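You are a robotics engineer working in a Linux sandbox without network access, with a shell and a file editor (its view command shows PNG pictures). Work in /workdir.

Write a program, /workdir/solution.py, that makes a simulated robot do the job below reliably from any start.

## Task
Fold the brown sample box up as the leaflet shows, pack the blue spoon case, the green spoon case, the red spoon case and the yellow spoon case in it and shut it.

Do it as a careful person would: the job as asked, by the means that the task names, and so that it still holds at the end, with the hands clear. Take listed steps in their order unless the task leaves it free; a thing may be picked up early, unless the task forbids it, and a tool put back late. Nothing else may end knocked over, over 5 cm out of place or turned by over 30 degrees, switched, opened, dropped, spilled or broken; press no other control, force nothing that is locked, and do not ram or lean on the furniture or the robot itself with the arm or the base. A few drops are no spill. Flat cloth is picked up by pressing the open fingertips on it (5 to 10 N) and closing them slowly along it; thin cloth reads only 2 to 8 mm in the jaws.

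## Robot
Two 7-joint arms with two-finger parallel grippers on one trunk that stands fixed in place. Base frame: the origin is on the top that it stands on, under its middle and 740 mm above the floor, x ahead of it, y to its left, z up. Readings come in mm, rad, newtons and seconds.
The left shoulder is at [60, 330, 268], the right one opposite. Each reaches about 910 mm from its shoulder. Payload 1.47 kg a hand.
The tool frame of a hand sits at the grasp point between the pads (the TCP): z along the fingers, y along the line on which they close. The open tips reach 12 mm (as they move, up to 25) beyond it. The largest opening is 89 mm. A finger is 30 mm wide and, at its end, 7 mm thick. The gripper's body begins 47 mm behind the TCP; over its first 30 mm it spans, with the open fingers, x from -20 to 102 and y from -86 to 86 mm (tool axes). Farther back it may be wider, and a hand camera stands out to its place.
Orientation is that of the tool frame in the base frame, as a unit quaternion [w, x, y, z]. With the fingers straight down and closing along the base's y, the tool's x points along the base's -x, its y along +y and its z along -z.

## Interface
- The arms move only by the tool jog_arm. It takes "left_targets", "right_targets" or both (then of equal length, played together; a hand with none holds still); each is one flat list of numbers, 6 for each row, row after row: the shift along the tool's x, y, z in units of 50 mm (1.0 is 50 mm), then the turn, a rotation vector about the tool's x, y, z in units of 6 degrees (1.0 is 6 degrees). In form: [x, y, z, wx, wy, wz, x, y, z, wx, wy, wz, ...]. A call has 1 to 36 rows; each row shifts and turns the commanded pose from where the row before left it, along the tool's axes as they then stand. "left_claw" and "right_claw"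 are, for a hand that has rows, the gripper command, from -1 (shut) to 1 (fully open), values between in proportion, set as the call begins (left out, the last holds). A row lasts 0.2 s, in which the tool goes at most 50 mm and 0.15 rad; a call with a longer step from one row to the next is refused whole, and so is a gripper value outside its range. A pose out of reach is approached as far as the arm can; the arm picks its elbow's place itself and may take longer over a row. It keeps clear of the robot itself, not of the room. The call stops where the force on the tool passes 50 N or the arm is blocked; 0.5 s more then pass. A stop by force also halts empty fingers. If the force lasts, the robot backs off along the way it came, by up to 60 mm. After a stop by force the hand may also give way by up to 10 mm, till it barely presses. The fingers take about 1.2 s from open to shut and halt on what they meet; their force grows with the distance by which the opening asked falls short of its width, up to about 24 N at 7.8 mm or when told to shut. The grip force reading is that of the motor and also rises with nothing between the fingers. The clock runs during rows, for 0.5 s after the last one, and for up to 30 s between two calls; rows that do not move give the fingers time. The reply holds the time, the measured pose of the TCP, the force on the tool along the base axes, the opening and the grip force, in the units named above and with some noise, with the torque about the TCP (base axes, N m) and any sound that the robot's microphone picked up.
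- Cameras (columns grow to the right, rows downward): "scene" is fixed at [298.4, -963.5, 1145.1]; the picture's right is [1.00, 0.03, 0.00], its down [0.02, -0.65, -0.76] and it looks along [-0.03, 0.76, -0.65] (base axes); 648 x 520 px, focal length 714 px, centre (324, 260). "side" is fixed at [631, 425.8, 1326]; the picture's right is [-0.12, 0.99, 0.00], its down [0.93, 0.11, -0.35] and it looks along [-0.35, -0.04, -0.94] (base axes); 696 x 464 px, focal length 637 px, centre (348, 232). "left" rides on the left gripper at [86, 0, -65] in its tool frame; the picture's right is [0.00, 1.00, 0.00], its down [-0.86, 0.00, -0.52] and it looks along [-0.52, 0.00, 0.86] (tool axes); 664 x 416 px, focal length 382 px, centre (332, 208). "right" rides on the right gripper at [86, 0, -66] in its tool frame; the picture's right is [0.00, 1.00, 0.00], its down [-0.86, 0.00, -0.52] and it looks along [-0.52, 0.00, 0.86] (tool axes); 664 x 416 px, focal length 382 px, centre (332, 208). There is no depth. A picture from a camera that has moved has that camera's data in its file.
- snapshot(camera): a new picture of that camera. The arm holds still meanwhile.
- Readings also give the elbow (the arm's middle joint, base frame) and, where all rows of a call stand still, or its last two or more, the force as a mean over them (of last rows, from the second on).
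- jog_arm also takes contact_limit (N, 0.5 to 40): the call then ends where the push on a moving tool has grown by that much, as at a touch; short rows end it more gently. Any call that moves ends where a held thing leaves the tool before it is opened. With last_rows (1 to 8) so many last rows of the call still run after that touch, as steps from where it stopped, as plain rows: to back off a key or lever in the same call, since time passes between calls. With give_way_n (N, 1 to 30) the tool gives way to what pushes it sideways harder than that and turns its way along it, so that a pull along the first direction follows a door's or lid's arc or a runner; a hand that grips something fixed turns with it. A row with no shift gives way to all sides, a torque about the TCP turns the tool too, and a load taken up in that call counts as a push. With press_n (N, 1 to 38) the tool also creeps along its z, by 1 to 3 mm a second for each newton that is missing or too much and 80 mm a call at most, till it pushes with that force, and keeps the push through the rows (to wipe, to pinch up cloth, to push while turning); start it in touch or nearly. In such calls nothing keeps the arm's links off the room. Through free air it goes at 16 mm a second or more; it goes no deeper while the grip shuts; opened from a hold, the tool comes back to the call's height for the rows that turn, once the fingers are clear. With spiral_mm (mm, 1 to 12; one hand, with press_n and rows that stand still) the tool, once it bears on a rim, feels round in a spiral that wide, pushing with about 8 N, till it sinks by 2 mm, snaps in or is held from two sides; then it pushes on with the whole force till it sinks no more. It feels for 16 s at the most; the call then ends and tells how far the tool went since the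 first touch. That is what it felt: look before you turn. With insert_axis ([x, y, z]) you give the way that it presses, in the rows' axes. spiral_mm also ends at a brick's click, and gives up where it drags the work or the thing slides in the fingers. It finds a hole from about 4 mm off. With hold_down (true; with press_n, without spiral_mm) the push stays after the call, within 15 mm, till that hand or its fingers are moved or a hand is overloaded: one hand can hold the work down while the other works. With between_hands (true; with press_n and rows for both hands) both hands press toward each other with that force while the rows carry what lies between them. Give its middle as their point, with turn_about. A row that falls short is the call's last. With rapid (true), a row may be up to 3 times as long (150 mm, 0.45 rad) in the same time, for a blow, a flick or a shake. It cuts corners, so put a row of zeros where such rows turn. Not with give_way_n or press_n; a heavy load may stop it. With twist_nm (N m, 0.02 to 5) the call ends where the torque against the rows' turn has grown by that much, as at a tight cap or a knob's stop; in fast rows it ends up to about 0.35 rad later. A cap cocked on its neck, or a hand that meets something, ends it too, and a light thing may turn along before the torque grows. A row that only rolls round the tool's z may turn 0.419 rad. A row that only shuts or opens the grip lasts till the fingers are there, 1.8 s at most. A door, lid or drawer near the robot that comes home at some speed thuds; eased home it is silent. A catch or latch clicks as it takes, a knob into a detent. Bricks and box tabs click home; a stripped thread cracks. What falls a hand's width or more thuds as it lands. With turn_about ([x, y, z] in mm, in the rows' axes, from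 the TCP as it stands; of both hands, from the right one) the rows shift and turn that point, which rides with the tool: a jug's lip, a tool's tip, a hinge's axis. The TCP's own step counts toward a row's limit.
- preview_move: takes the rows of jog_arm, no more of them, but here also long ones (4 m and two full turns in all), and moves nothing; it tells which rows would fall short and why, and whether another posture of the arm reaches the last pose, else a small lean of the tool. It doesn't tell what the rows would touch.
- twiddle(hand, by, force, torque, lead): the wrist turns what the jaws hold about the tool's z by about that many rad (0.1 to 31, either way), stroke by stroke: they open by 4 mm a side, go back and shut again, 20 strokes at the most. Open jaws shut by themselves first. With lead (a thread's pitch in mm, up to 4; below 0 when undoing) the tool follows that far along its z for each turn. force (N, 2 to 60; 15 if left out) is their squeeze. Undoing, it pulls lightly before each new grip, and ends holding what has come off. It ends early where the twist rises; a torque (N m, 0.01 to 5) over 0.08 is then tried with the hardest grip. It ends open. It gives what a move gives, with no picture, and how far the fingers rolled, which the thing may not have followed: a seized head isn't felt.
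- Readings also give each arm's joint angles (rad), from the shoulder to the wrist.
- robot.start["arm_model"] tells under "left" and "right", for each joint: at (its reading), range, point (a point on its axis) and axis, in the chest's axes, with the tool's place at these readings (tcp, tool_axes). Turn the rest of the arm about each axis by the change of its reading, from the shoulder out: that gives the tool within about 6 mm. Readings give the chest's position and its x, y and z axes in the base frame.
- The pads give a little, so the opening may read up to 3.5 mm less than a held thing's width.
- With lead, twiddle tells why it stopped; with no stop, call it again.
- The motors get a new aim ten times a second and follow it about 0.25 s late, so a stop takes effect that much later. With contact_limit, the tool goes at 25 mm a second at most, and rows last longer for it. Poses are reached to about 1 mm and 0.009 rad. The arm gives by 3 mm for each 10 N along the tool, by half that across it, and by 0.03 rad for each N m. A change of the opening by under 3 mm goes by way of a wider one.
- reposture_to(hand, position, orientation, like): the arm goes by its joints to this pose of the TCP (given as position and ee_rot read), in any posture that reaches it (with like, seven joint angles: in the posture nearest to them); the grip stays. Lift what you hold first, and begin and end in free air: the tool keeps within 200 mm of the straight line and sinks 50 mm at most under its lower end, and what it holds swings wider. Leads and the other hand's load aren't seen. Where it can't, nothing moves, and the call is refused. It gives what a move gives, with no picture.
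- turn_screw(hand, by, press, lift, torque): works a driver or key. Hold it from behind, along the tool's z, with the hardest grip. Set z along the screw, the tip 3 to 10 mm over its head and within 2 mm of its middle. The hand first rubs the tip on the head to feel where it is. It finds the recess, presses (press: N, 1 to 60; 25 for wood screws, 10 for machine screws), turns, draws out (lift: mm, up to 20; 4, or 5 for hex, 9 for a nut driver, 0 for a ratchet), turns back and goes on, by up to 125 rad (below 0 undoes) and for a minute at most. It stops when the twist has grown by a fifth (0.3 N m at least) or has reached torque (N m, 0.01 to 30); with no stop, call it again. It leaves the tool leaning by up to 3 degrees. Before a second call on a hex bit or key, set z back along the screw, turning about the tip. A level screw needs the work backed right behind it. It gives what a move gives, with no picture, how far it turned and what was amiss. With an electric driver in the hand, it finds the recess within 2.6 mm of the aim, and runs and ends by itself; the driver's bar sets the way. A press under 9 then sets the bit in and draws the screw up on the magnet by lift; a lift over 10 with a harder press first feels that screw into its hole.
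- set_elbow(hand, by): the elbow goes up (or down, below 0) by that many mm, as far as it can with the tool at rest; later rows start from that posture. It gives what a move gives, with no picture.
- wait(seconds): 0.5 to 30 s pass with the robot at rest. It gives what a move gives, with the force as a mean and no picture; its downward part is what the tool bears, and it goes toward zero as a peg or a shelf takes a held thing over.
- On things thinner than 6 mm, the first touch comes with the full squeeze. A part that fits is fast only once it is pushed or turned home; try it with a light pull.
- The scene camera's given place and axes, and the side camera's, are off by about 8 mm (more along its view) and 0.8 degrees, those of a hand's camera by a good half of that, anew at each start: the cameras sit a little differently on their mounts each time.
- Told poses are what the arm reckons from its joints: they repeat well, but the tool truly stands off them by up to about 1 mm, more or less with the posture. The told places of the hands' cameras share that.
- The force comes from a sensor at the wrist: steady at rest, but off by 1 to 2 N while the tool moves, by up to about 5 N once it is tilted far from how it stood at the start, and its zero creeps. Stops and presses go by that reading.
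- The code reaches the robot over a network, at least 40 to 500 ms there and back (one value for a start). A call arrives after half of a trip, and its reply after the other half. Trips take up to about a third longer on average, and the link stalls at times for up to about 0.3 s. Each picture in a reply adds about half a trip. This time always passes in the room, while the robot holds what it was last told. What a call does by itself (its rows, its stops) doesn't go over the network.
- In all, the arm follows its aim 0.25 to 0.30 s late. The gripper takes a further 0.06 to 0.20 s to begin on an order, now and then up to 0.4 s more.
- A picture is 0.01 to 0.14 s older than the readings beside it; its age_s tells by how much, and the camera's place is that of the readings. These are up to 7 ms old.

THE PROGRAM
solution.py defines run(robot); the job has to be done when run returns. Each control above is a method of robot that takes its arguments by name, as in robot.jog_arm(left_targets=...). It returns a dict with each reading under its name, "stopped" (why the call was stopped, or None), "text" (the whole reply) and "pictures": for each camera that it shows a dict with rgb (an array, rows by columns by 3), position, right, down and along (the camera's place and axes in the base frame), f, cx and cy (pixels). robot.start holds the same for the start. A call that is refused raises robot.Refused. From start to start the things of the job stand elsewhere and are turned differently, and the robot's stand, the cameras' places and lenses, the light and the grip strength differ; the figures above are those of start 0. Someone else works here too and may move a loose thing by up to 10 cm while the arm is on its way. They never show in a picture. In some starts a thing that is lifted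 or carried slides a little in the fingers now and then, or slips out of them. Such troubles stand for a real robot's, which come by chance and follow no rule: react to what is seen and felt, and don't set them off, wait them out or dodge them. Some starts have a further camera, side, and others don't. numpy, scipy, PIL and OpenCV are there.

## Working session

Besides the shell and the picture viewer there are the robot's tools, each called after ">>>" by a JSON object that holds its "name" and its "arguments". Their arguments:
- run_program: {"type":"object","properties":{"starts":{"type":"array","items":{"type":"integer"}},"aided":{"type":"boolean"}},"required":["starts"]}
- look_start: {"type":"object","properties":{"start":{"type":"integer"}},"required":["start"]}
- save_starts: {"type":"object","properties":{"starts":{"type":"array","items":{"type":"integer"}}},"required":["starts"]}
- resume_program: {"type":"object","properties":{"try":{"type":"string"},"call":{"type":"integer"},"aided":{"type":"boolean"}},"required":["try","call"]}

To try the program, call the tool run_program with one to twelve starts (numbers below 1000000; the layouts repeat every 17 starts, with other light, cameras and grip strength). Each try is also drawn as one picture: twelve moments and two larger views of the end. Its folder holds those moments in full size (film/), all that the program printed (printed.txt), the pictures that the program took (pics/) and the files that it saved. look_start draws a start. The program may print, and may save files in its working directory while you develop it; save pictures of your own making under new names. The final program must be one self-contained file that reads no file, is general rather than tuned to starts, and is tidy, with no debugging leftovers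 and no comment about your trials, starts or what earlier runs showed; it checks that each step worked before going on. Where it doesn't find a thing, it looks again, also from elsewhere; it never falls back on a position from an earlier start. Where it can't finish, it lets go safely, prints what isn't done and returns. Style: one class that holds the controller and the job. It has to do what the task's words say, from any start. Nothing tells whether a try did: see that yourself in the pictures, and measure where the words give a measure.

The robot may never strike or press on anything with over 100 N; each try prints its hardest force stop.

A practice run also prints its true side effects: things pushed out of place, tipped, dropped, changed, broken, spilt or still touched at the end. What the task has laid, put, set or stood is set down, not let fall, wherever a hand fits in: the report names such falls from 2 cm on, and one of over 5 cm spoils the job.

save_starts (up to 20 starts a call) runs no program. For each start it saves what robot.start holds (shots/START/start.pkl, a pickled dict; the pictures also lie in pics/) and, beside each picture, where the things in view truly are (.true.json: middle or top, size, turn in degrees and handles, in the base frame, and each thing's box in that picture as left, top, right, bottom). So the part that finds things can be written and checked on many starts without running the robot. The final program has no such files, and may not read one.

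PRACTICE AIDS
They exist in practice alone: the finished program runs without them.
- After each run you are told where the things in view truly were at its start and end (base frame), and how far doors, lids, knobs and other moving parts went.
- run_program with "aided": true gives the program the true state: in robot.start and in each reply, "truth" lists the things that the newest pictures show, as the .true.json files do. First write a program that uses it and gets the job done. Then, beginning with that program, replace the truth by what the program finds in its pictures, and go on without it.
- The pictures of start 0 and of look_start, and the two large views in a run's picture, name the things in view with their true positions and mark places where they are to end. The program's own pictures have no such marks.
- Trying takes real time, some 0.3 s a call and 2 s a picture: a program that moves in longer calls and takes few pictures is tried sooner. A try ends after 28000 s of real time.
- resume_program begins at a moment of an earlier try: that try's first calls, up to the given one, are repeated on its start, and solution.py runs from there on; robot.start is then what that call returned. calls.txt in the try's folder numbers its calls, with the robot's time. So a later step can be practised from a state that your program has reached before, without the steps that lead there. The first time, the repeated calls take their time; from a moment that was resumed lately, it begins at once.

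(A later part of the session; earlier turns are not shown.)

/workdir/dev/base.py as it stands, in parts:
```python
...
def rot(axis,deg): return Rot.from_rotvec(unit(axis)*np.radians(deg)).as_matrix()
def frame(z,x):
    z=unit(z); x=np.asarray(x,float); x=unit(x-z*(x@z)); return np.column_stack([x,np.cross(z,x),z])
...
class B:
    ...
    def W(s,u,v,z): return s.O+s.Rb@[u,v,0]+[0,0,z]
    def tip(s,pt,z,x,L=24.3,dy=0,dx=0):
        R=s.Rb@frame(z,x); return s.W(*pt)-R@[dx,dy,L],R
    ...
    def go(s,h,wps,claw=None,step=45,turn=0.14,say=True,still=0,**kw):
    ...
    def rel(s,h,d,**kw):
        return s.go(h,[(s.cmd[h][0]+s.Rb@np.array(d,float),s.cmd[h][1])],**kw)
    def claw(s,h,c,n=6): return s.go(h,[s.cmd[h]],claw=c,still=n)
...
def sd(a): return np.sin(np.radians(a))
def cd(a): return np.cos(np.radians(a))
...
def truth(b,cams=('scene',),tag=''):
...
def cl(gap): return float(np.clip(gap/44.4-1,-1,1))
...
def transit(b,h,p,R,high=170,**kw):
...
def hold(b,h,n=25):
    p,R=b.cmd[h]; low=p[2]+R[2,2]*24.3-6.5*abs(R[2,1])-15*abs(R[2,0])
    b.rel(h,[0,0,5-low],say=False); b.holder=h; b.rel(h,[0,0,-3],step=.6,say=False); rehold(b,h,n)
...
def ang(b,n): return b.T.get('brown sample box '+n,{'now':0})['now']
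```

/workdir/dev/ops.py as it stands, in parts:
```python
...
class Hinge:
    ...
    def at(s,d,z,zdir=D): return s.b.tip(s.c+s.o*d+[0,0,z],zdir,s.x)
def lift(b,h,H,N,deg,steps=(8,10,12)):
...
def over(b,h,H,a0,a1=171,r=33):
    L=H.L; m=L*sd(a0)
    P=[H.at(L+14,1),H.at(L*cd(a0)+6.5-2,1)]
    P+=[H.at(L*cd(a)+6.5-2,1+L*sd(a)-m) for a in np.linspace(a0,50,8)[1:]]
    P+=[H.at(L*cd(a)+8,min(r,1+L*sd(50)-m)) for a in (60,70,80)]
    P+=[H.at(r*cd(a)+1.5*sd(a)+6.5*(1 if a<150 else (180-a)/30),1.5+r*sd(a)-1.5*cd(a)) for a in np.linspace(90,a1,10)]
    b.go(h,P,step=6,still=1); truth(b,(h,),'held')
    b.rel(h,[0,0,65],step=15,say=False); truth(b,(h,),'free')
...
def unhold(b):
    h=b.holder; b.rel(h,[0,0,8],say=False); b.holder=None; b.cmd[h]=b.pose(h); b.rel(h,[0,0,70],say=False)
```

View /workdir/runs/029_start10/film.png

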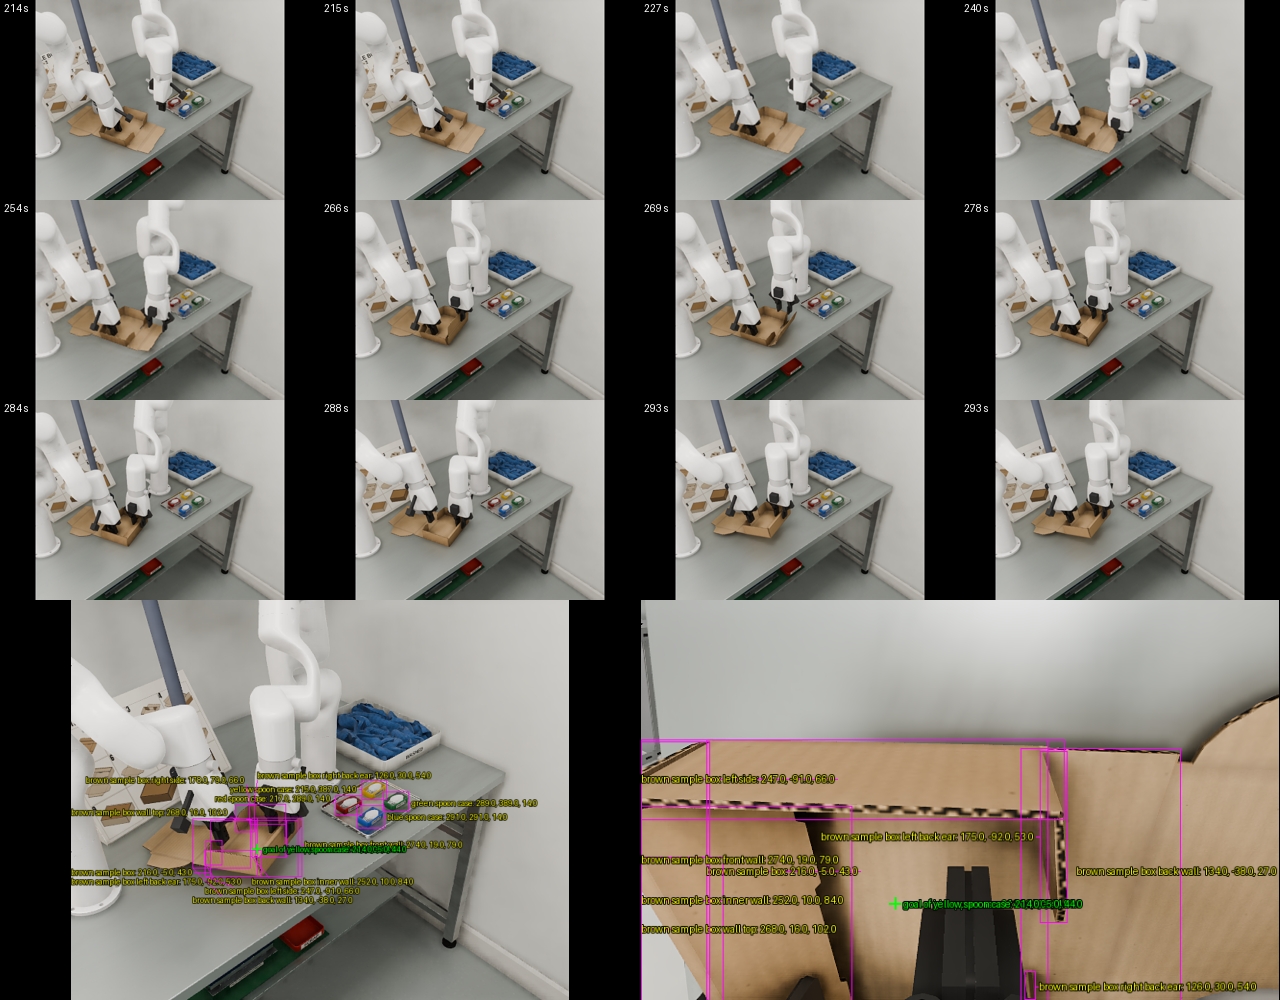

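```bash
cd /workdir; cat > dev/e15.py <<'EOF'
def run(robot):
    b=B(robot); truth(b,('scene','left','right'))
    X=[1,0,0]; Y=[0,1,0]; h='left'
    F=Hinge(b,(0,30),(1,0),99,Y)
    b.go(h,[F.at(56,16)],step=2); truth(b,(h,),'down')
    b.go(h,[F.at(56,8)],step=2); truth(b,(h,),'down')
    b.go(h,[F.at(63.5,8)],claw=-1,step=2,still=4); print(b.last['text'][:900]); truth(b,(h,'scene'),'pinch')
    b.go(h,[F.at(63.5,8)],claw=cl(24),still=4); truth(b,(h,),'open')
EOF
cat dev/base.py dev/ops.py dev/e15.py > solution.py
```

```text
(no output)
```

>>> {"name": "resume_program", "arguments": {"try": "029_start10", "call": 200, "aided": true}}

```text
start 10: the program ran to its end; ended at 296 s after 12 calls; force stops 0; side effects: none; picture: runs/030_start10/film.png
truly, at the start (base frame, mm): brown sample box middle [240.0, 2.0, 2.0], turned 112.0 degrees; blue spoon case middle [291.0, 291.0, 14.0], turned 94.0 degrees; brown sample box inside top [239.0, 2.0, 3.0], turned 112.0 degrees; green spoon case middle [289.0, 389.0, 14.0], turned 89.0 degrees; red spoon case middle [217.0, 289.0, 14.0], turned 87.0 degrees; yellow spoon case middle [215.0, 387.0, 14.0], turned 93.0 degrees; blue t-shirt middle [19.0, 601.0, 22.0], its own corners (two of the hem, then the upper outer ends) [[-140.0, 710.0, 40.0], [130.0, 701.0, 34.0], [176.0, 578.0, 20.0], [-119.0, 555.0, 36.0]], the middle of its top edge [54.0, 476.0, 44.0], 23% lying open; laundry basket middle [15.0, 600.0, 25.0], turned 90.0 degrees; brown sample box inner wall middle [374.0, 55.0, 2.0], turned to -0.0 degrees (shut 90.0, open 0.0); brown sample box wall top middle [349.0, 46.0, 2.0], turned to -0.0 degrees (shut 90.0, open 0.0); brown sample box left front ear middle [369.0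, -70.0, 2.0], turned to -0.0 degrees (shut 90.0, open 0.0); brown sample box front wall middle [324.0, 36.0, 2.0], turned to -0.0 degrees (shut 90.0, open 0.0); brown sample box left side middle [283.0, -105.0, 2.0], turned to 0.0 degrees (shut 90.0, open 0.0); brown sample box right front ear middle [284.0, 143.0, 2.0], turned to -0.0 degrees (shut 90.0, open 0.0); steel tray middle [253.0, 339.0, 6.0], turned 91.0 degrees; brown sample box right side middle [198.0, 109.0, 2.0], turned to 0.0 degrees (shut 90.0, open 0.0)
truly, at the end (base frame, mm): brown sample box middle [209.0, -9.0, 2.0], turned 112.0 degrees; blue spoon case middle [291.0, 291.0, 14.0], turned 94.0 degrees; brown sample box inside top [207.0, -9.0, 3.0], turned 112.0 degrees; green spoon case middle [289.0, 389.0, 14.0], turned 89.0 degrees; red spoon case middle [217.0, 289.0, 14.0], turned 87.0 degrees; yellow spoon case middle [215.0, 387.0, 14.0], turned 93.0 degrees; brown sample box right front ear middle [244.0, 73.0, 25.0], turned to 89.6 degrees (shut 90.0, open 0.0); brown sample box inner wall middle [264.0, 13.0, 27.0], turned to 100.8 degrees (shut 90.0, open 0.0); brown sample box front wall middle [271.0, 16.0, 25.0], turned to 89.5 degrees (shut 90.0, open 0.0); brown sample box wall top middle [268.0, 15.0, 49.0], turned to 78.1 degrees (shut 90.0, open 0.0); brown sample box left back ear middle [170.0, -95.0, 25.0], turned to 80.1 degrees (shut 90.0, open 0.0); brown sample box right side middle [175.0, 77.0, 25.0], turned to 89.4 degrees (shut 90.0, open 0.0); brown sample box left front ear middle [291.0, -43.0, 26.0], turned to 89.6 degrees (shut 90.0, open 0.0); brown sample box left side middle [243.0, -94.0, 25.0], turned to 89.0 degrees (shut 90.0, open 0.0); brown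 sample box back wall middle [125.0, -42.0, 2.0], turned to -0.0 degrees (shut 90.0, open 0.0); brown sample box right back ear middle [122.0, 27.0, 25.0], turned to 81.0 degrees (shut 90.0, open 0.0)
truly, parts that move: brown sample box inner wall turns from 90 (shut) to 0 (open) degrees: -0 at the start, -6 to 110.3 on the way, 100.8 at the end; brown sample box wall top turns from 90 (shut) to 0 (open) degrees: -0 at the start, -0 to 98.5 on the way, 78.1 at the end; brown sample box left front ear turns from 90 (shut) to 0 (open) degrees: -0 at the start, -0 to 102.6 on the way, 89.6 at the end; brown sample box front wall turns from 90 (shut) to 0 (open) degrees: -0 at the start, -0 to 90.5 on the way, 89.5 at the end; brown sample box left side turns from 90 (shut) to 0 (open) degrees: 0 at the start, 0 to 90.4 on the way, 89 at the end; brown sample box right front ear turns from 90 (shut) to 0 (open) degrees: -0 at the start, -0 to 101.7 on the way, 89.6 at the end; brown sample box right side turns from 90 (shut) to 0 (open) degrees: 0 at the start, 0 to 90.4 on the way, 89.4 at the end; brown sample box left back ear turns from 90 (shut) to 0 (open) degrees: 80.3 at the start, 80.1 to 80.6 on the way, 80.1 at the end
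  T  [202.0, -14.0, 2.0] 112.0 tilt 0 WT=98 IW=34 FW=90 RFE=90 LBE=81 RS=90 LS=90 LFE=90 RBE=81
l [56.3 30.6 39.1] err [ 0.3  0.6 -1.2] F [-1.3 -0.1  3.9] gap 40.4 H0 
  T down [206.0, -12.0, 2.0] 112.0 tilt 0 IW=42 WT=98 FW=90 RFE=90 RS=90 LBE=80 LFE=90 LS=90 RBE=81
l [56.5 30.7 31.8] err [ 0.5  0.7 -0.5] F [-0.7  0.4  5.7] gap 40.4 H0 
  T down [207.0, -11.0, 2.0] 112.0 tilt 0 IW=51 FW=90 RFE=90 WT=98 RS=90 LBE=80 LFE=90 LS=90 RBE=81
l [65.1 31.9 30.8] err [ 1.6  1.9 -1.5] F [0.  0.1 0.3] gap 9.2 H0 
time_s: 293.1
left_position: [255.4, 43.0, 30.8]
left_ee_rot: [0.001, 0.56, 0.828, 0.006]
left_ft_force: [0.0, 0.1, 0.3]
left_mean force: [0.02, 0.12, 0.27]
left_torque: [-0.03, -0.03, 0.0]
left_finger_gap: 9.2
left_grip_force: 27.8
left_joint angles: [0.094, 0.051, 0.864, 2.69, -0.12, 0.426, 3.021]
left_elbow: [105.0, 286.1, 559.0]
right_position: [189.4, -78.0, 103.5]
right_ee_rot: [-0.103, 0.821, -0.557, 0.069]
right_ft_force: [0.3, -0.4, 0.1]
right_mean force: [0.27, -0.4, 0.18]
right_torque: [0.05, 0.03, 0.01]
right_finger_gap: 0.0
right_grip_force: 22.9
right_joint angles: [0.909, -0.604, 0.356, 3.014, 0.031, 0.534, 2.391]
right_elbow: [-32.1, -418.0, 537.0]
left joints allow a turn about the tool's z of: [6.283, 0.0]
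chest position: [-0.0, 0.1, 268.0]
chest axes: [[1.0, 0.0, 0.0], [0.0, 1.0, 0.0], [0.0, 0.0, 1.0]]
stops so far: 1, the hardest at 52 N
  T pinch [208.0, -9.0, 4.0] 112.0 tilt 1 IW=110 FW=90 RFE=90 WT=70 LBE=80 RS=90 LFE=90 LS=89 RBE=81
l [65.3 31.1 30.9] err [ 1.8  1.1 -1.4] F [-0.1  0.4  0.4] gap 24.4 H0 
  T open [209.0, -9.0, 2.0] 112.0 tilt 0 RFE=90 IW=101 FW=90 WT=78 LBE=80 RS=89 LFE=90 LS=89 RBE=81
```

```bash
cd /workdir; cat > dev/e16.py <<'EOF'
def crease(b,h,H,name,top):
    for N in (14,12,16):
        lift(b,h,H,N,40)
        if ang(b,name)>7: break
    else: raise SystemError('no lift')
    over(b,h,H,ang(b,name),top,r=28)
def run(robot):
    b=B(robot); truth(b,('scene','left','right'))
    X=[1,0,0]; Y=[0,1,0]; h='left'
    b.rel(h,[0,0,80],say=False)
    transit(b,'right',np.array([300,-280,170.]),frame(D,[1,0,0]),say=False)
    transit(b,h,*b.tip((63.5,0,70),D,[0,-1,0]),high=120,say=False)
    b.go(h,[b.tip((63.5,0,14),D,[0,-1,0])],step=15)
    b.claw(h,-1,3)
    O0=b.O.copy(); y0=b.T['brown sample box']['yaw']; W=[]
    for t in np.linspace(0,1,14)[1:]:
        b.O=O0+(np.array([222,95,0])-O0)*t+[20*np.sin(np.pi*t),0,0]; b.Rb=rot([0,0,1],y0+(190-y0)*t-90); W.append(b.tip((63.5,0,15),D,[0,-1,0]))
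    b.go(h,W); b.claw(h,cl(24),2); b.rel(h,[0,0,80],say=False); truth(b,('scene','left','right'),'moved')
    # wing on the pole side
    H=Hinge(b,(-185,87),(0,1),39,[-1,0,0])
    Z=[0,sd(15),-cd(15)]
    transit(b,'left',*b.tip((-170,-55,12),Z,[-1,0,0]),claw=-1,say=False,high=120)
    transit(b,'right',*H.at(55,50),say=False,high=120)
    hold(b,'left',25)
    crease(b,'right',H,'right lid wing',168)
    unhold(b)
    H=Hinge(b,(-185,-87),(0,-1),39,[-1,0,0])
    b.go('left',[H.at(55,75)],say=False)
    Z=[0,-sd(15),-cd(15)]
    b.go('right',[b.tip((-170,50,75),Z,[-1,0,0]),b.tip((-170,50,12),Z,[-1,0,0])],say=False)
    hold(b,'right',25)
    crease(b,'left',H,'left lid wing',168)
    unhold(b)
    H=Hinge(b,(-236,-25),(-1,0),38,[0,-1,0])
    b.go('left',[b.tip((-90,-150,120),D,[-1,0,0])],say=False)
    transit(b,'right',*H.at(55,70),say=False,high=120)
    Z=[-sd(15),0,-cd(15)]
    transit(b,'left',*b.tip((-122,10,12),Z,[0,-1,0]),say=False,high=120)
    hold(b,'left',25)
    crease(b,'right',H,'lid flap',168)
    truth(b,('scene','left','right'))
EOF
cat dev/base.py dev/ops.py dev/e16.py > solution.py
```

```text
(no output)
```

>>> {"name": "resume_program", "arguments": {"try": "030_start10", "call": 212, "aided": true}}

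```text
start 10: the program ran to its end; ended at 484 s after 123 calls; force stops 0; side effects: sample box lid is still touched; picture: runs/031_start10/film.png
truly, at the start (base frame, mm): brown sample box middle [240.0, 2.0, 2.0], turned 112.0 degrees; blue spoon case middle [291.0, 291.0, 14.0], turned 94.0 degrees; brown sample box inside top [239.0, 2.0, 3.0], turned 112.0 degrees; green spoon case middle [289.0, 389.0, 14.0], turned 89.0 degrees; red spoon case middle [217.0, 289.0, 14.0], turned 87.0 degrees; yellow spoon case middle [215.0, 387.0, 14.0], turned 93.0 degrees; blue t-shirt middle [19.0, 601.0, 22.0], its own corners (two of the hem, then the upper outer ends) [[-140.0, 710.0, 40.0], [130.0, 701.0, 34.0], [176.0, 578.0, 20.0], [-119.0, 555.0, 36.0]], the middle of its top edge [54.0, 476.0, 44.0], 23% lying open; laundry basket middle [15.0, 600.0, 25.0], turned 90.0 degrees; brown sample box inner wall middle [374.0, 55.0, 2.0], turned to -0.0 degrees (shut 90.0, open 0.0); brown sample box wall top middle [349.0, 46.0, 2.0], turned to -0.0 degrees (shut 90.0, open 0.0); brown sample box left front ear middle [369.0, -70.0, 2.0], turned to -0.0 degrees (shut 90.0, open 0.0); brown sample box front wall middle [324.0, 36.0, 2.0], turned to -0.0 degrees (shut 90.0, open 0.0); brown sample box left side middle [283.0, -105.0, 2.0], turned to 0.0 degrees (shut 90.0, open 0.0); brown sample box right front ear middle [284.0, 143.0, 2.0], turned to -0.0 degrees (shut 90.0, open 0.0); steel tray middle [253.0, 339.0, 6.0], turned 91.0 degrees; brown sample box right side middle [198.0, 109.0, 2.0], turned to 0.0 degrees (shut 90.0, open 0.0)
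truly, at the end (base frame, mm): brown sample box middle [225.0, 95.0, 2.0], turned -169.0 degrees; blue spoon case middle [291.0, 291.0, 14.0], turned 94.0 degrees; green spoon case middle [289.0, 389.0, 14.0], turned 89.0 degrees; red spoon case middle [217.0, 289.0, 14.0], turned 87.0 degrees; yellow spoon case middle [215.0, 387.0, 14.0], turned 93.0 degrees; brown sample box back wall middle [242.0, 7.0, 1.0], turned to -0.1 degrees (shut 90.0, open 0.0); brown sample box lid middle [258.0, -77.0, 1.0], turned to 0.1 degrees (shut 90.0, open 0.0); brown sample box right back ear middle [173.0, 17.0, 26.0], turned to 80.9 degrees (shut 90.0, open 0.0); brown sample box lid flap middle [270.0, -138.0, 21.0], turned to 87.2 degrees (shut 90.0, open 0.0); brown sample box left back ear middle [303.0, 41.0, 26.0], turned to 80.0 degrees (shut 90.0, open 0.0); brown sample box right lid wing middle [172.0, -96.0, 19.0], turned to 86.1 degrees (shut 90.0, open 0.0); brown sample box left lid wing middle [345.0, -63.0, 19.0], turned to 85.5 degrees (shut 90.0, open 0.0); brown sample box right side middle [135.0, 78.0, 25.0], turned to 88.7 degrees (shut 90.0, open 0.0); brown sample box left side middle [316.0, 113.0, 25.0], turned to 88.7 degrees (shut 90.0, open 0.0); brown sample box inner wall middle [214.0, 154.0, 27.0], turned to 98.5 degrees (shut 90.0, open 0.0); brown sample box wall top middle [213.0, 158.0, 49.0], turned to 80.5 degrees (shut 90.0, open 0.0)
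truly, parts that move: brown sample box inner wall turns from 90 (shut) to 0 (open) degrees: -0 at the start, -0 to 110.3 on the way, 98.5 at the end; brown sample box wall top turns from 90 (shut) to 0 (open) degrees: -0 at the start, -0 to 98.5 on the way, 80.5 at the end; brown sample box left front ear turns from 90 (shut) to 0 (open) degrees: -0 at the start, -0 to 89.6 on the way, 89.6 at the end; brown sample box front wall turns from 90 (shut) to 0 (open) degrees: -0 at the start, -0 to 90.5 on the way, 89.5 at the end; brown sample box left side turns from 90 (shut) to 0 (open) degrees: 0 at the start, 0 to 90.4 on the way, 88.7 at the end; brown sample box right front ear turns from 90 (shut) to 0 (open) degrees: -0 at the start, -0 to 90 on the way, 89.6 at the end; brown sample box right side turns from 90 (shut) to 0 (open) degrees: 0 at the start, 0 to 90.4 on the way, 88.7 at the end; brown sample box left back ear turns from 90 (shut) to 0 (open) degrees: 80.6 at the start, 80 to 80.6 on the way, 80 at the end
=81 LFE=90
l [63.9  0.1 37.5] err [ 0.4  0.1 -0.8] F [0.2 0.9 0.6] gap 24.4 H0 
l [64.1  0.  37.8] err [ 0.6  0.  -0.5] F [0.3 0.5 0.6] gap 9.6 H0 
l [63.7 -0.1 38.8] err [ 0.2 -0.1 -0.5] F [ 0.5 -0.2  0.5] gap 9.2 H0 
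l [63.5 -0.1 38.8] err [ 0.  -0.1 -0.5] F [ 0.6 -0.4  0.7] gap 24.4 H0 
  T moved [222.0, 95.0, 2.0] -170.0 tilt 0 WT=80 IW=99 FW=90 RFE=90 LFE=90 RS=89 LS=89 RBE=81 LBE=80
hold [ 1.2  2.8  5.8  8.  10.6 13.  12.9 14.6 14.5 16.8] [ 5.5  2.1 16.9]
pre [ 4.   2.3  7.3  8.5 11.  11.9 13. ] [-185.8  126.1   24.3] 8.0
lift [ 9.1  1.5  9.1  3.9 11.1  4.5]
  T held [228.0, 94.0, 2.0] -169.0 tilt 0 RW=24 LBE=80 RBE=81 LS=89 RS=89 IW=99
  T  [227.0, 94.0, 2.0] -169.0 tilt 0 RW=6 LBE=80 RBE=81 LS=89 RS=89 IW=99
pre [ 2.4  5.3 13.6] [-185.1  132.9   24.3] 7.2
lift [4.4 0.5 6.1 2.  8.2 3.6]
  T held [227.0, 92.0, 2.0] -169.0 tilt 0 RW=33 LBE=80 RBE=81 LS=89 RS=89 IW=99
  T  [226.0, 93.0, 2.0] -169.0 tilt 0 LW=2 RW=12 LBE=80 RBE=81 LS=89 RS=89 IW=99
r [-184.8   62.9   33.4] err [0.2 0.4 0.3] F [0.3 2.3 2.5] gap 0.0 H14 
  T held [229.0, 93.0, 2.0] -169.0 tilt 0 RW=165 LW=1 LBE=80 RBE=81 LS=89 RS=89 IW=99
  T free [228.0, 93.0, 2.0] -169.0 tilt 0 LW=1 RW=86 LBE=80 RBE=81 LS=89 RS=89 IW=99
hold [ 1.9  8.8 13.9 13.3 20.4 20.3 31. ] [-10.9   7.2  31. ]
pre [ 2.2  1.8  3.1  6.3  9.1 11.  11.8 12.8] [-184.6 -128.8   25.2] 0.7
lift [13.6  1.8 12.7  3.1 11.8  2.9]
  T held [225.0, 96.0, 2.0] -169.0 tilt 0 RW=86 LW=35 RBE=81 LBE=80 RS=89 LS=89 IW=98
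  T  [225.0, 96.0, 2.0] -169.0 tilt 0 RW=86 LW=12 RBE=81 LBE=80 RS=89 LS=89 IW=98
l [-185.7  -63.7   35. ] err [-0.7 -1.2  1.9] F [-0.2 -2.7  3.1] gap 0.0 H27 
  T held [225.0, 96.0, 2.0] -169.0 tilt 0 LW=164 RW=86 RBE=81 LBE=80 RS=89 LS=89 IW=98
  T free [225.0, 96.0, 2.0] -169.0 tilt 0 RW=86 LW=86 RBE=81 LBE=80 RS=89 LS=89 IW=98
hold [ 0.   2.8  4.9  8.2 10.3 13.  15.6 15.5 15.4 18.1] [ 7.4  2.5 17.9]
pre [ 2.2  9.1 11.1 13.1] [-281.9  -25.9   24.3] 7.3
lift [13.   1.7 13.2  4.1 12.3  4.2]
  T held [225.0, 96.0, 2.0] -169.0 tilt 0 FL=28 RBE=81 LBE=80 RW=86 LW=86 RS=89 LS=89 IW=98
  T  [225.0, 95.0, 2.0] -169.0 tilt 0 RBE=81 FL=8 LBE=80 RW=86 LW=86 RS=89 LS=89 IW=98
r [-212.   -25.7   33.9] err [-0.5 -0.7  0.8] F [-2.3 -0.3  2.4] gap 0.0 H18 
  T held [225.0, 95.0, 2.0] -169.0 tilt 0 FL=167 LW=86 RBE=81 LBE=80 RW=86 RS=89 LS=89 IW=98
  T free [225.0, 95.0, 2.0] -169.0 tilt 0 RBE=81 FL=87 LBE=80 RW=86 LW=86 RS=89 LS=89 IW=98
  T  [225.0, 95.0, 2.0] -169.0 tilt 0 RBE=81 FL=87 LBE=80 RW=86 LW=86 RS=89 LS=89 IW=98 WT=80
```

View /workdir/runs/031_start10/film.png

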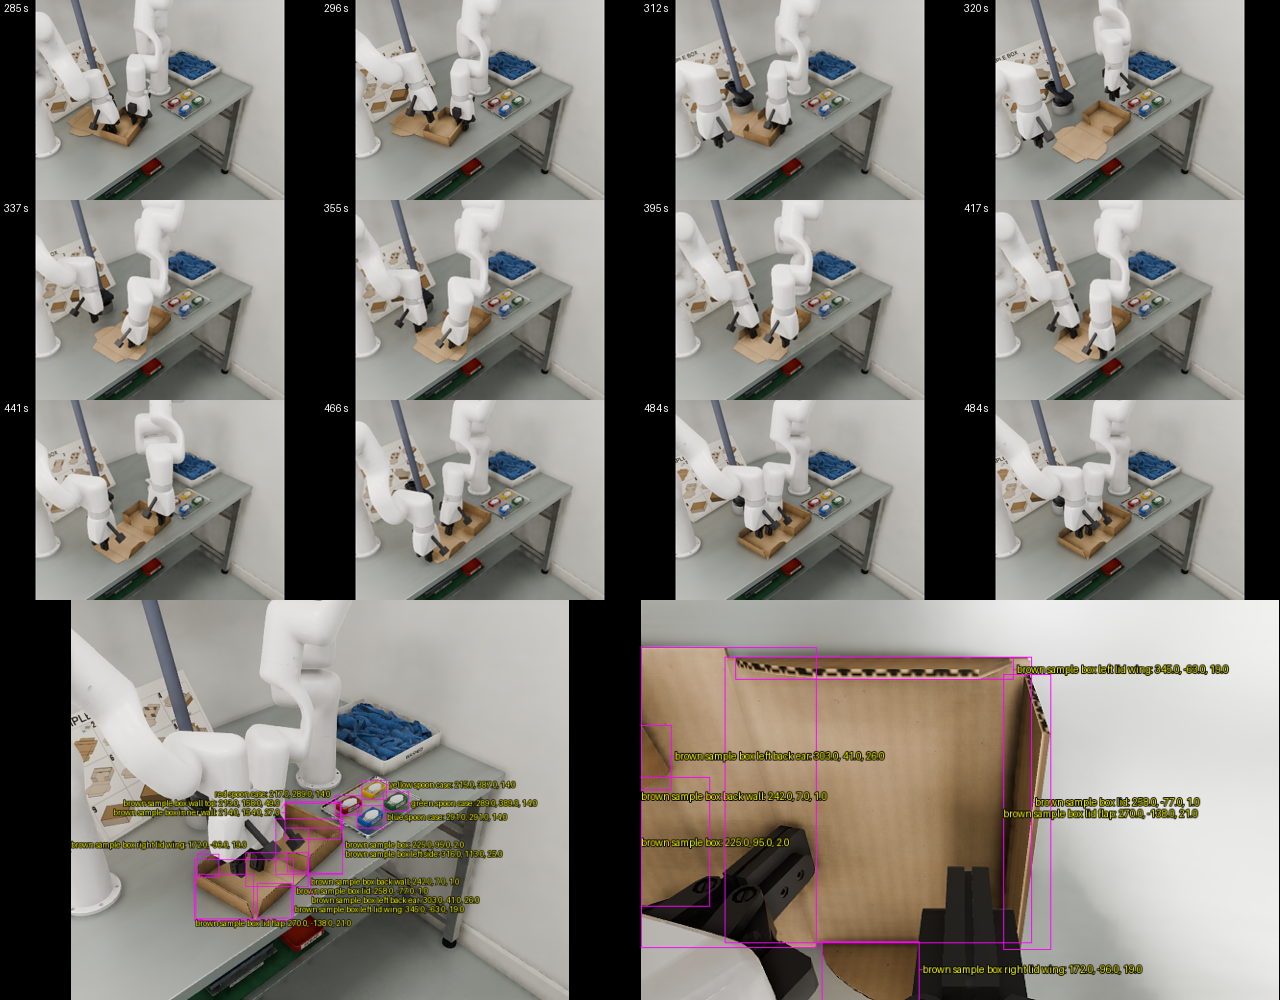

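```bash
cd /workdir; tail -n 3 runs/031_start10/calls.txt
```

```text
333 483.6 s snapshot
334 483.9 s snapshot
335 484.1 s snapshot
```

```bash
cd /workdir; cat > dev/e17.py <<'EOF'
def run(robot):
    b=B(robot); truth(b,('scene','left','right'))
    X=[1,0,0]; Y=[0,1,0]
    b.holder='left'; unhold(b)
    transit(b,'right',np.array([300,-280,170.]),frame(D,[1,0,0]),say=False)
    T=truth(b,('scene',)); h='left'
    for n,(u,v) in zip(('blue','green','red','yellow'),((-27,-38),(-27,38),(21,-38),(21,38))):
        c=T[n+' spoon case']; R=frame(D,[-cd(c['yaw']),-sd(c['yaw']),0]); p=np.array([*c['centre'][:2],35.])
        transit(b,h,p+[0,0,40],R,high=110,claw=cl(56),say=False)
        b.go(h,[(p,R)],step=20,still=3,say=False); f0=b.last['left_mean force']
        b.claw(h,-1,1); b.rel(h,[0,0,70],still=4,say=False); print('weight',np.array(b.last['left_mean force'])-f0, b.last['left_mean force'],f0)
        p,R=b.tip((u,v,10.5),D,[0,-1,0])
        transit(b,h,p+[0,0,12],R,high=105,say=False); b.go(h,[(p,R)],step=4)
        b.claw(h,cl(42),2); b.rel(h,[0,0,70],say=False)
    truth(b,('scene','left'))
    Z=[-sd(0),0,-cd(0)]
    b.go(h,[b.tip((63.5,0,75),D,[0,-1,0])],claw=cl(22),say=False)
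    b.go(h,[b.tip((63.5,0,14),D,[0,-1,0])],step=15); b.claw(h,-1,1); b.holder='left'
    h='right'
    def P(a,lam,d=14):
        r=np.array([-cd(a),0,sd(a)]); n=np.array([sd(lam),0,cd(lam)])
        return b.tip(np.array([-66.5,0,1.5])+169.5*r+d*n,-n,[0,-1,0])
    transit(b,h,*P(0,-3,50),claw=cl(24),high=110,say=False)
    b.go(h,[P(0,-3)],step=15); b.claw(h,-1,1)
    for A in ((5,10,15),(20,25,30),(35,40,45)):
        b.go(h,[P(a,a*.8-3) for a in A],step=10); truth(b,(h,'left'),'raise')
    b.go(h,[P(a,a*.8-3) for a in (40,30,22)],step=10); truth(b,(h,'left'),'lower')
    b.claw(h,cl(30),1); b.go(h,[P(22,15,70)]); truth(b,(h,'left','scene'),'free')
EOF
cat dev/base.py dev/ops.py dev/e17.py > solution.py
```

```text
(no output)
```

>>> {"name": "resume_program", "arguments": {"try": "031_start10", "call": 335, "aided": true}}

```text
start 10: the program crashed; ended at 534 s after 23 calls; force stops 0; side effects: none; picture: runs/032_start10/film.png
truly, at the start (base frame, mm): brown sample box middle [240.0, 2.0, 2.0], turned 112.0 degrees; blue spoon case middle [291.0, 291.0, 14.0], turned 94.0 degrees; brown sample box inside top [239.0, 2.0, 3.0], turned 112.0 degrees; green spoon case middle [289.0, 389.0, 14.0], turned 89.0 degrees; red spoon case middle [217.0, 289.0, 14.0], turned 87.0 degrees; yellow spoon case middle [215.0, 387.0, 14.0], turned 93.0 degrees; blue t-shirt middle [19.0, 601.0, 22.0], its own corners (two of the hem, then the upper outer ends) [[-140.0, 710.0, 40.0], [130.0, 701.0, 34.0], [176.0, 578.0, 20.0], [-119.0, 555.0, 36.0]], the middle of its top edge [54.0, 476.0, 44.0], 23% lying open; laundry basket middle [15.0, 600.0, 25.0], turned 90.0 degrees; brown sample box inner wall middle [374.0, 55.0, 2.0], turned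 to -0.0 degrees (shut 90.0, open 0.0); brown sample box wall top middle [349.0, 46.0, 2.0], turned to -0.0 degrees (shut 90.0, open 0.0); brown sample box left front ear middle [369.0, -70.0, 2.0], turned to -0.0 degrees (shut 90.0, open 0.0); brown sample box front wall middle [324.0, 36.0, 2.0], turned to -0.0 degrees (shut 90.0, open 0.0); brown sample box left side middle [283.0, -105.0, 2.0], turned to 0.0 degrees (shut 90.0, open 0.0); brown sample box right front ear middle [284.0, 143.0, 2.0], turned to -0.0 degrees (shut 90.0, open 0.0); steel tray middle [253.0, 339.0, 6.0], turned 91.0 degrees; brown sample box right side middle [198.0, 109.0, 2.0], turned to 0.0 degrees (shut 90.0, open 0.0)
truly, at the end (base frame, mm): brown sample box middle [225.0, 96.0, 2.0], turned -169.0 degrees; blue spoon case middle [266.0, 77.0, 13.0], turned -169.0 degrees; brown sample box inside top [225.0, 94.0, 3.0], turned -169.0 degrees; green spoon case middle [191.0, 62.0, 13.0], turned -169.0 degrees; red spoon case middle [217.0, 289.0, 14.0], turned 87.0 degrees; yellow spoon case middle [215.0, 387.0, 14.0], turned 93.0 degrees; brown sample box right back ear middle [172.0, 17.0, 26.0], turned to 80.9 degrees (shut 90.0, open 0.0); brown sample box right side middle [134.0, 79.0, 25.0], turned to 88.7 degrees (shut 90.0, open 0.0); brown sample box wall top middle [213.0, 158.0, 49.0], turned to 80.5 degrees (shut 90.0, open 0.0); brown sample box inner wall middle [213.0, 155.0, 27.0], turned to 98.5 degrees (shut 90.0, open 0.0); brown sample box back wall middle [241.0, 7.0, 2.0], turned to -0.0 degrees (shut 90.0, open 0.0); brown sample box front wall middle [212.0, 162.0, 25.0], turned to 89.5 degrees (shut 90.0, open 0.0); brown sample box left back ear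 middle [302.0, 42.0, 26.0], turned to 80.0 degrees (shut 90.0, open 0.0); brown sample box left side middle [315.0, 113.0, 25.0], turned to 88.7 degrees (shut 90.0, open 0.0); brown sample box right lid wing middle [171.0, -96.0, 19.0], turned to 86.1 degrees (shut 90.0, open 0.0); brown sample box lid middle [257.0, -76.0, 2.0], turned to 0.0 degrees (shut 90.0, open 0.0)
truly, parts that move: brown sample box inner wall turns from 90 (shut) to 0 (open) degrees: -0 at the start, -0 to 100.8 on the way, 98.5 at the end; brown sample box wall top turns from 90 (shut) to 0 (open) degrees: -0 at the start, -0 to 80.5 on the way, 80.5 at the end; brown sample box left front ear turns from 90 (shut) to 0 (open) degrees: -0 at the start, -0 to 89.6 on the way, 89.6 at the end; brown sample box front wall turns from 90 (shut) to 0 (open) degrees: -0 at the start, -0 to 89.6 on the way, 89.5 at the end; brown sample box left side turns from 90 (shut) to 0 (open) degrees: 0 at the start, 0 to 89 on the way, 88.7 at the end; brown sample box right front ear turns from 90 (shut) to 0 (open) degrees: -0 at the start, -0 to 89.6 on the way, 89.6 at the end; brown sample box right side turns from 90 (shut) to 0 (open) degrees: 0 at the start, 0 to 89.4 on the way, 88.7 at the end; brown sample box left back ear turns from 90 (shut) to 0 (open) degrees: 80.1 at the start, 80 to 80.1 on the way, 80 at the end
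  T  [225.0, 95.0, 2.0] -169.0 tilt 0 RBE=81 FL=87 LBE=80 RW=86 LW=86 RS=89 LS=89 IW=98 WT=80
  T  [225.0, 96.0, 2.0] -169.0 tilt 0 RBE=81 LBE=80 RW=86 LW=86 FL=87 RS=89 LS=89 WT=80
l [ 179.3 -100.1   34.1] err [ 0.5  1.9 -0.9] F [ 0.9 -0.2  0.9] gap 36.0 H0 
weight [-0.7  0.2  0.2] [-0.36, 0.7, 0.73] [0.35, 0.48, 0.51]
l [-26.6 -37.6  34.3] err [ 0.4  0.4 -0.5] F [ 0.8 -0.2  1. ] gap 36.0 H0 
l [-26.6 -37.7  34.2] err [ 0.4  0.3 -0.6] F [ 0.6 -0.1  1.1] gap 42.0 H0 
l [ 276.  -117.5   33.7] err [ 0.6  1.2 -1.3] F [ 0.6 -0.3  1.4] gap 36.0 H0 
weight [-0.7 -0.2  0.3] [-0.28, 0.41, 0.87] [0.4, 0.57, 0.53]
l [-26.7  38.5  33.7] err [ 0.3  0.5 -1.1] F [ 0.6 -0.1  0.7] gap 36.0 H0 
l [-26.5  38.6  34.1] err [ 0.5  0.6 -0.7] F [ 0.5 -0.2  1. ] gap 42.0 H0 
Traceback (most recent call last):
  File "solution.py", line 187, in run
    transit(b,h,p+[0,0,40],R,high=110,claw=cl(56),say=False)
    ~~~~~~~^^^^^^^^^^^^^^^^^^^^^^^^^^^^^^^^^^^^^^^^^^^^^^^^^
  File "solution.py", line 111, in transit
    n=int(np.abs(qe-qa).max()/.1)+1
                 ~~^~~
TypeError: unsupported operand type(s) for -: 'NoneType' and 'float'
```

```bash
cd /workdir; python - <<'EOF'
s=open('dev/e17.py').read()
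i=s.index("    b.holder='left'; unhold(b)"); j=s.index("    Z=[-sd(0)")
s=s[:i]+"    h='left'\n"+s[j:]
s+='''    a0=ang(b,'back wall'); print('a0',a0)
    def Q(a,lam,R=166,m=20):
        c=np.array([-66.5,0,1.5])+R*np.array([-cd(a),0,sd(a)]); z=np.array([sd(lam),0,-cd(lam)]); n=np.array([cd(lam),0,sd(lam)])
        return b.tip(c+z*m-n*12,z,[0,-1,0])
    b.go(h,[Q(a0+15,15,215),Q(a0-5,30,200),Q(a0-2,30,172)]); truth(b,(h,'left'),'at')
    for A in ((25,30,35,40),(45,50,55,60),(65,70,75,80)):
        b.go(h,[Q(a,30-max(0,a-50)/2,168) for a in A],step=10); truth(b,(h,'left'),'push')
'''
open('dev/e18.py','w').write(s)
EOF
cat dev/base.py dev/ops.py dev/e18.py > solution.py
```

```text
(no output)
```

>>> {"name": "resume_program", "arguments": {"try": "032_start10", "call": 358, "aided": true}}

```text
start 10: the program ran to its end; ended at 571 s after 38 calls; force stops 1, the hardest at 50 N; side effects: sample box front is still touched; sample box inner is still touched; sample box lid is still touched; picture: runs/033_start10/film.png
truly, at the start (base frame, mm): brown sample box middle [240.0, 2.0, 2.0], turned 112.0 degrees; blue spoon case middle [291.0, 291.0, 14.0], turned 94.0 degrees; brown sample box inside top [239.0, 2.0, 3.0], turned 112.0 degrees; green spoon case middle [289.0, 389.0, 14.0], turned 89.0 degrees; red spoon case middle [217.0, 289.0, 14.0], turned 87.0 degrees; yellow spoon case middle [215.0, 387.0, 14.0], turned 93.0 degrees; blue t-shirt middle [19.0, 601.0, 22.0], its own corners (two of the hem, then the upper outer ends) [[-140.0, 710.0, 40.0], [130.0, 701.0, 34.0], [176.0, 578.0, 20.0], [-119.0, 555.0, 36.0]], the middle of its top edge [54.0, 476.0, 44.0], 23% lying open; laundry basket middle [15.0, 600.0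, 25.0], turned 90.0 degrees; brown sample box inner wall middle [374.0, 55.0, 2.0], turned to -0.0 degrees (shut 90.0, open 0.0); brown sample box wall top middle [349.0, 46.0, 2.0], turned to -0.0 degrees (shut 90.0, open 0.0); brown sample box left front ear middle [369.0, -70.0, 2.0], turned to -0.0 degrees (shut 90.0, open 0.0); brown sample box front wall middle [324.0, 36.0, 2.0], turned to -0.0 degrees (shut 90.0, open 0.0); brown sample box left side middle [283.0, -105.0, 2.0], turned to 0.0 degrees (shut 90.0, open 0.0); brown sample box right front ear middle [284.0, 143.0, 2.0], turned to -0.0 degrees (shut 90.0, open 0.0); steel tray middle [253.0, 339.0, 6.0], turned 91.0 degrees; brown sample box right side middle [198.0, 109.0, 2.0], turned to 0.0 degrees (shut 90.0, open 0.0)
truly, at the end (base frame, mm): brown sample box middle [225.0, 97.0, 2.0], turned -169.0 degrees; blue spoon case middle [266.0, 78.0, 13.0], turned -169.0 degrees; brown sample box inside top [225.0, 95.0, 3.0], turned -169.0 degrees; green spoon case middle [192.0, 63.0, 13.0], turned -168.0 degrees; red spoon case middle [217.0, 289.0, 14.0], turned 87.0 degrees; yellow spoon case middle [215.0, 387.0, 14.0], turned 93.0 degrees; brown sample box wall top middle [213.0, 159.0, 49.0], turned to 80.8 degrees (shut 90.0, open 0.0); brown sample box inner wall middle [214.0, 156.0, 26.0], turned to 99.7 degrees (shut 90.0, open 0.0); brown sample box front wall middle [212.0, 162.0, 25.0], turned to 90.0 degrees (shut 90.0, open 0.0); brown sample box lid flap middle [243.0, 1.0, 144.0], turned to 87.9 degrees (shut 90.0, open 0.0); brown sample box lid middle [246.0, -15.0, 81.0], turned to 65.4 degrees (shut 90.0, open 0.0); brown sample box right side middle [135.0, 79.0, 25.0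], turned to 88.9 degrees (shut 90.0, open 0.0); brown sample box left side middle [315.0, 114.0, 25.0], turned to 88.9 degrees (shut 90.0, open 0.0); brown sample box right lid wing middle [156.0, -14.0, 85.0], turned to 86.1 degrees (shut 90.0, open 0.0); brown sample box left lid wing middle [330.0, 19.0, 85.0], turned to 85.5 degrees (shut 90.0, open 0.0); brown sample box right back ear middle [173.0, 18.0, 26.0], turned to 80.9 degrees (shut 90.0, open 0.0)
truly, parts that move: brown sample box inner wall turns from 90 (shut) to 0 (open) degrees: -0 at the start, -0 to 99.7 on the way, 99.7 at the end; brown sample box wall top turns from 90 (shut) to 0 (open) degrees: -0 at the start, -0 to 80.8 on the way, 80.8 at the end; brown sample box left front ear turns from 90 (shut) to 0 (open) degrees: -0 at the start, -0 to -0 on the way, -0 at the end; brown sample box front wall turns from 90 (shut) to 0 (open) degrees: -0 at the start, -0 to 90.5 on the way, 90 at the end; brown sample box left side turns from 90 (shut) to 0 (open) degrees: 0 at the start, 0 to 88.9 on the way, 88.9 at the end; brown sample box right front ear turns from 90 (shut) to 0 (open) degrees: -0 at the start, -0 to 89.7 on the way, 89.6 at the end; brown sample box right side turns from 90 (shut) to 0 (open) degrees: 0 at the start, 0 to 88.9 on the way, 88.9 at the end; brown sample box back wall turns from 90 (shut) to 0 (open) degrees: -0.1 at the start, -0.1 to -0 on the way, 0 at the end
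  T  [225.0, 96.0, 2.0] -169.0 tilt 0 RBE=81 RS=89 WT=80 IW=98 FW=90 LBE=80 LS=89 RW=86
l [63.6 -0.2 39.2] err [ 0.1 -0.2  0.9] F [ 0.2 -0.4  0.9] gap 22.0 H0 
l [63.9  0.  38.7] err [0.4 0.  0.4] F [ 0.7 -0.1  1. ] gap 9.6 H0 
r [-238.6   -0.4   40.1] err [-0.6 -0.4  0.4] F [-0.2 -0.4  0.3] gap 24.0 H1 
r [-238.6   -0.3   40.1] err [-0.6 -0.3  0.4] F [-0.1 -0.2  0.3] gap 2.8 H1 
r [-224.9    0.    83.5] err [-0.7  0.   0.3] F [ 0.4 -0.5 -0.7] gap 2.8 H1 
  T raise [225.0, 96.0, 2.0] -169.0 tilt 0 WT=81 IW=100 FW=90 FL=83 LID=7 LW=86 RW=86 RS=89 LS=89 RBE=81
r [-200.2   -0.3  121.7] err [-0.7 -0.3 -0.3] F [-2.  -0.7  0.1] gap 2.8 H1 
  T raise [225.0, 97.0, 3.0] -169.0 tilt 1 WT=81 IW=100 FW=90 FL=79 LID=12 LW=86 RS=89 LS=89 RW=86 RBE=81
r [-165.8   -0.8  153.3] err [-0.3 -0.8 -0.2] F [-0.6 -0.7 -0.9] gap 2.8 H1 
  T raise [225.0, 96.0, 3.0] -169.0 tilt 1 WT=81 IW=100 FW=90 FL=72 LID=26 RS=89 LS=89 LW=86 RW=86 RBE=81
r [-214.2   -0.   102.6] err [-0.2 -0.   0.5] F [ 0.7 -0.6 -0.6] gap 2.8 H1 
  T lower [225.0, 96.0, 2.0] -169.0 tilt 0 WT=81 IW=100 FW=90 FL=79 LID=13 LW=86 RS=89 LS=89 RW=86 RBE=81
r [-214.3   -0.   102.3] err [-0.3 -0.   0.2] F [ 0.2 -0.4  0.2] gap 30.0 H1 
r [-200.1   -0.4  156.2] err [-0.8 -0.4  0.1] F [-0.1 -0.3 -0.3] gap 30.0 H1 
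  T free [225.0, 96.0, 2.0] -169.0 tilt 0 WT=81 IW=100 FW=90 FL=80 RS=89 LS=89 LID=8 RBE=81 LBE=81 LW=86
a0 0
r [-279.5    0.8   30.2] err [-28.5   0.8  37. ] F [-2.   2.   5.6] gap 30.0 H1 stopped in row
  T at [225.0, 96.0, 2.0] -169.0 tilt 0 WT=81 IW=100 FW=90 FL=80 LID=7 RS=89 LS=89 LW=86 RW=86 RBE=81
r [-208.3    0.7  106.6] err [-0.6  0.7 -0.6] F [-3.5  0.2  1.4] gap 33.6 H3 
  T push [224.0, 99.0, 2.0] -169.0 tilt 0 WT=81 IW=100 FW=90 FL=95 RFE=90 LID=24 RS=89 LS=89 RW=86 LW=86
r [-163.4    1.5  145.6] err [-0.2  1.5 -0.2] F [-2.1  0.4  2.2] gap 32.8 H1 
  T push [225.0, 97.0, 2.0] -169.0 tilt 0 WT=81 IW=100 FW=90 FL=90 RFE=90 LID=53 RS=89 LS=89 RW=86 LW=86
r [-108.5    2.1  166.9] err [-0.1  2.1 -1.1] F [-1.5 -0.1  0.1] gap 31.6 H1 
  T push [225.0, 97.0, 2.0] -169.0 tilt 0 WT=81 IW=100 FW=90 FL=88 LID=65 RS=89 LS=89 RW=86 LW=86 RBE=81
```

View /workdir/runs/033_start10/film.png

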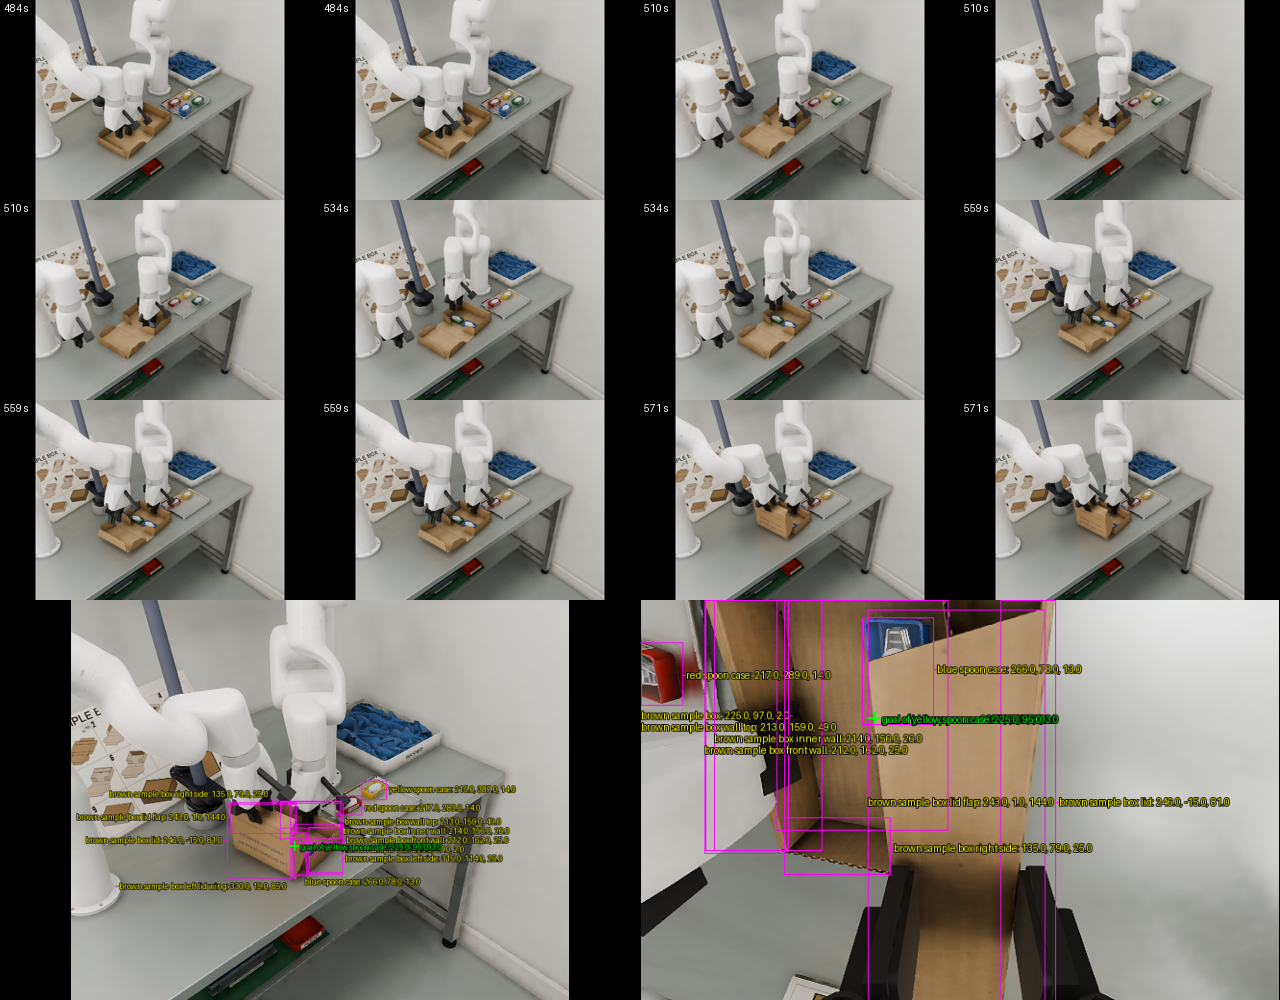

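```bash
cd /workdir; tail -n 22 runs/033_start10/calls.txt
```

```text
375 552.4 s snapshot
376 552.6 s snapshot
377 555.2 s jog_arm
378 555.3 s snapshot
379 555.6 s snapshot
380 557.2 s jog_arm
381 558.3 s jog_arm
382 558.5 s snapshot
383 558.7 s snapshot
384 558.9 s snapshot
385 561.0 s jog_arm
386 561.1 s snapshot
387 561.4 s snapshot
388 564.8 s jog_arm
389 564.9 s snapshot
390 565.2 s snapshot
391 567.5 s jog_arm
392 567.7 s snapshot
393 567.9 s snapshot
394 570.3 s jog_arm
395 570.5 s snapshot
396 570.8 s snapshot
```

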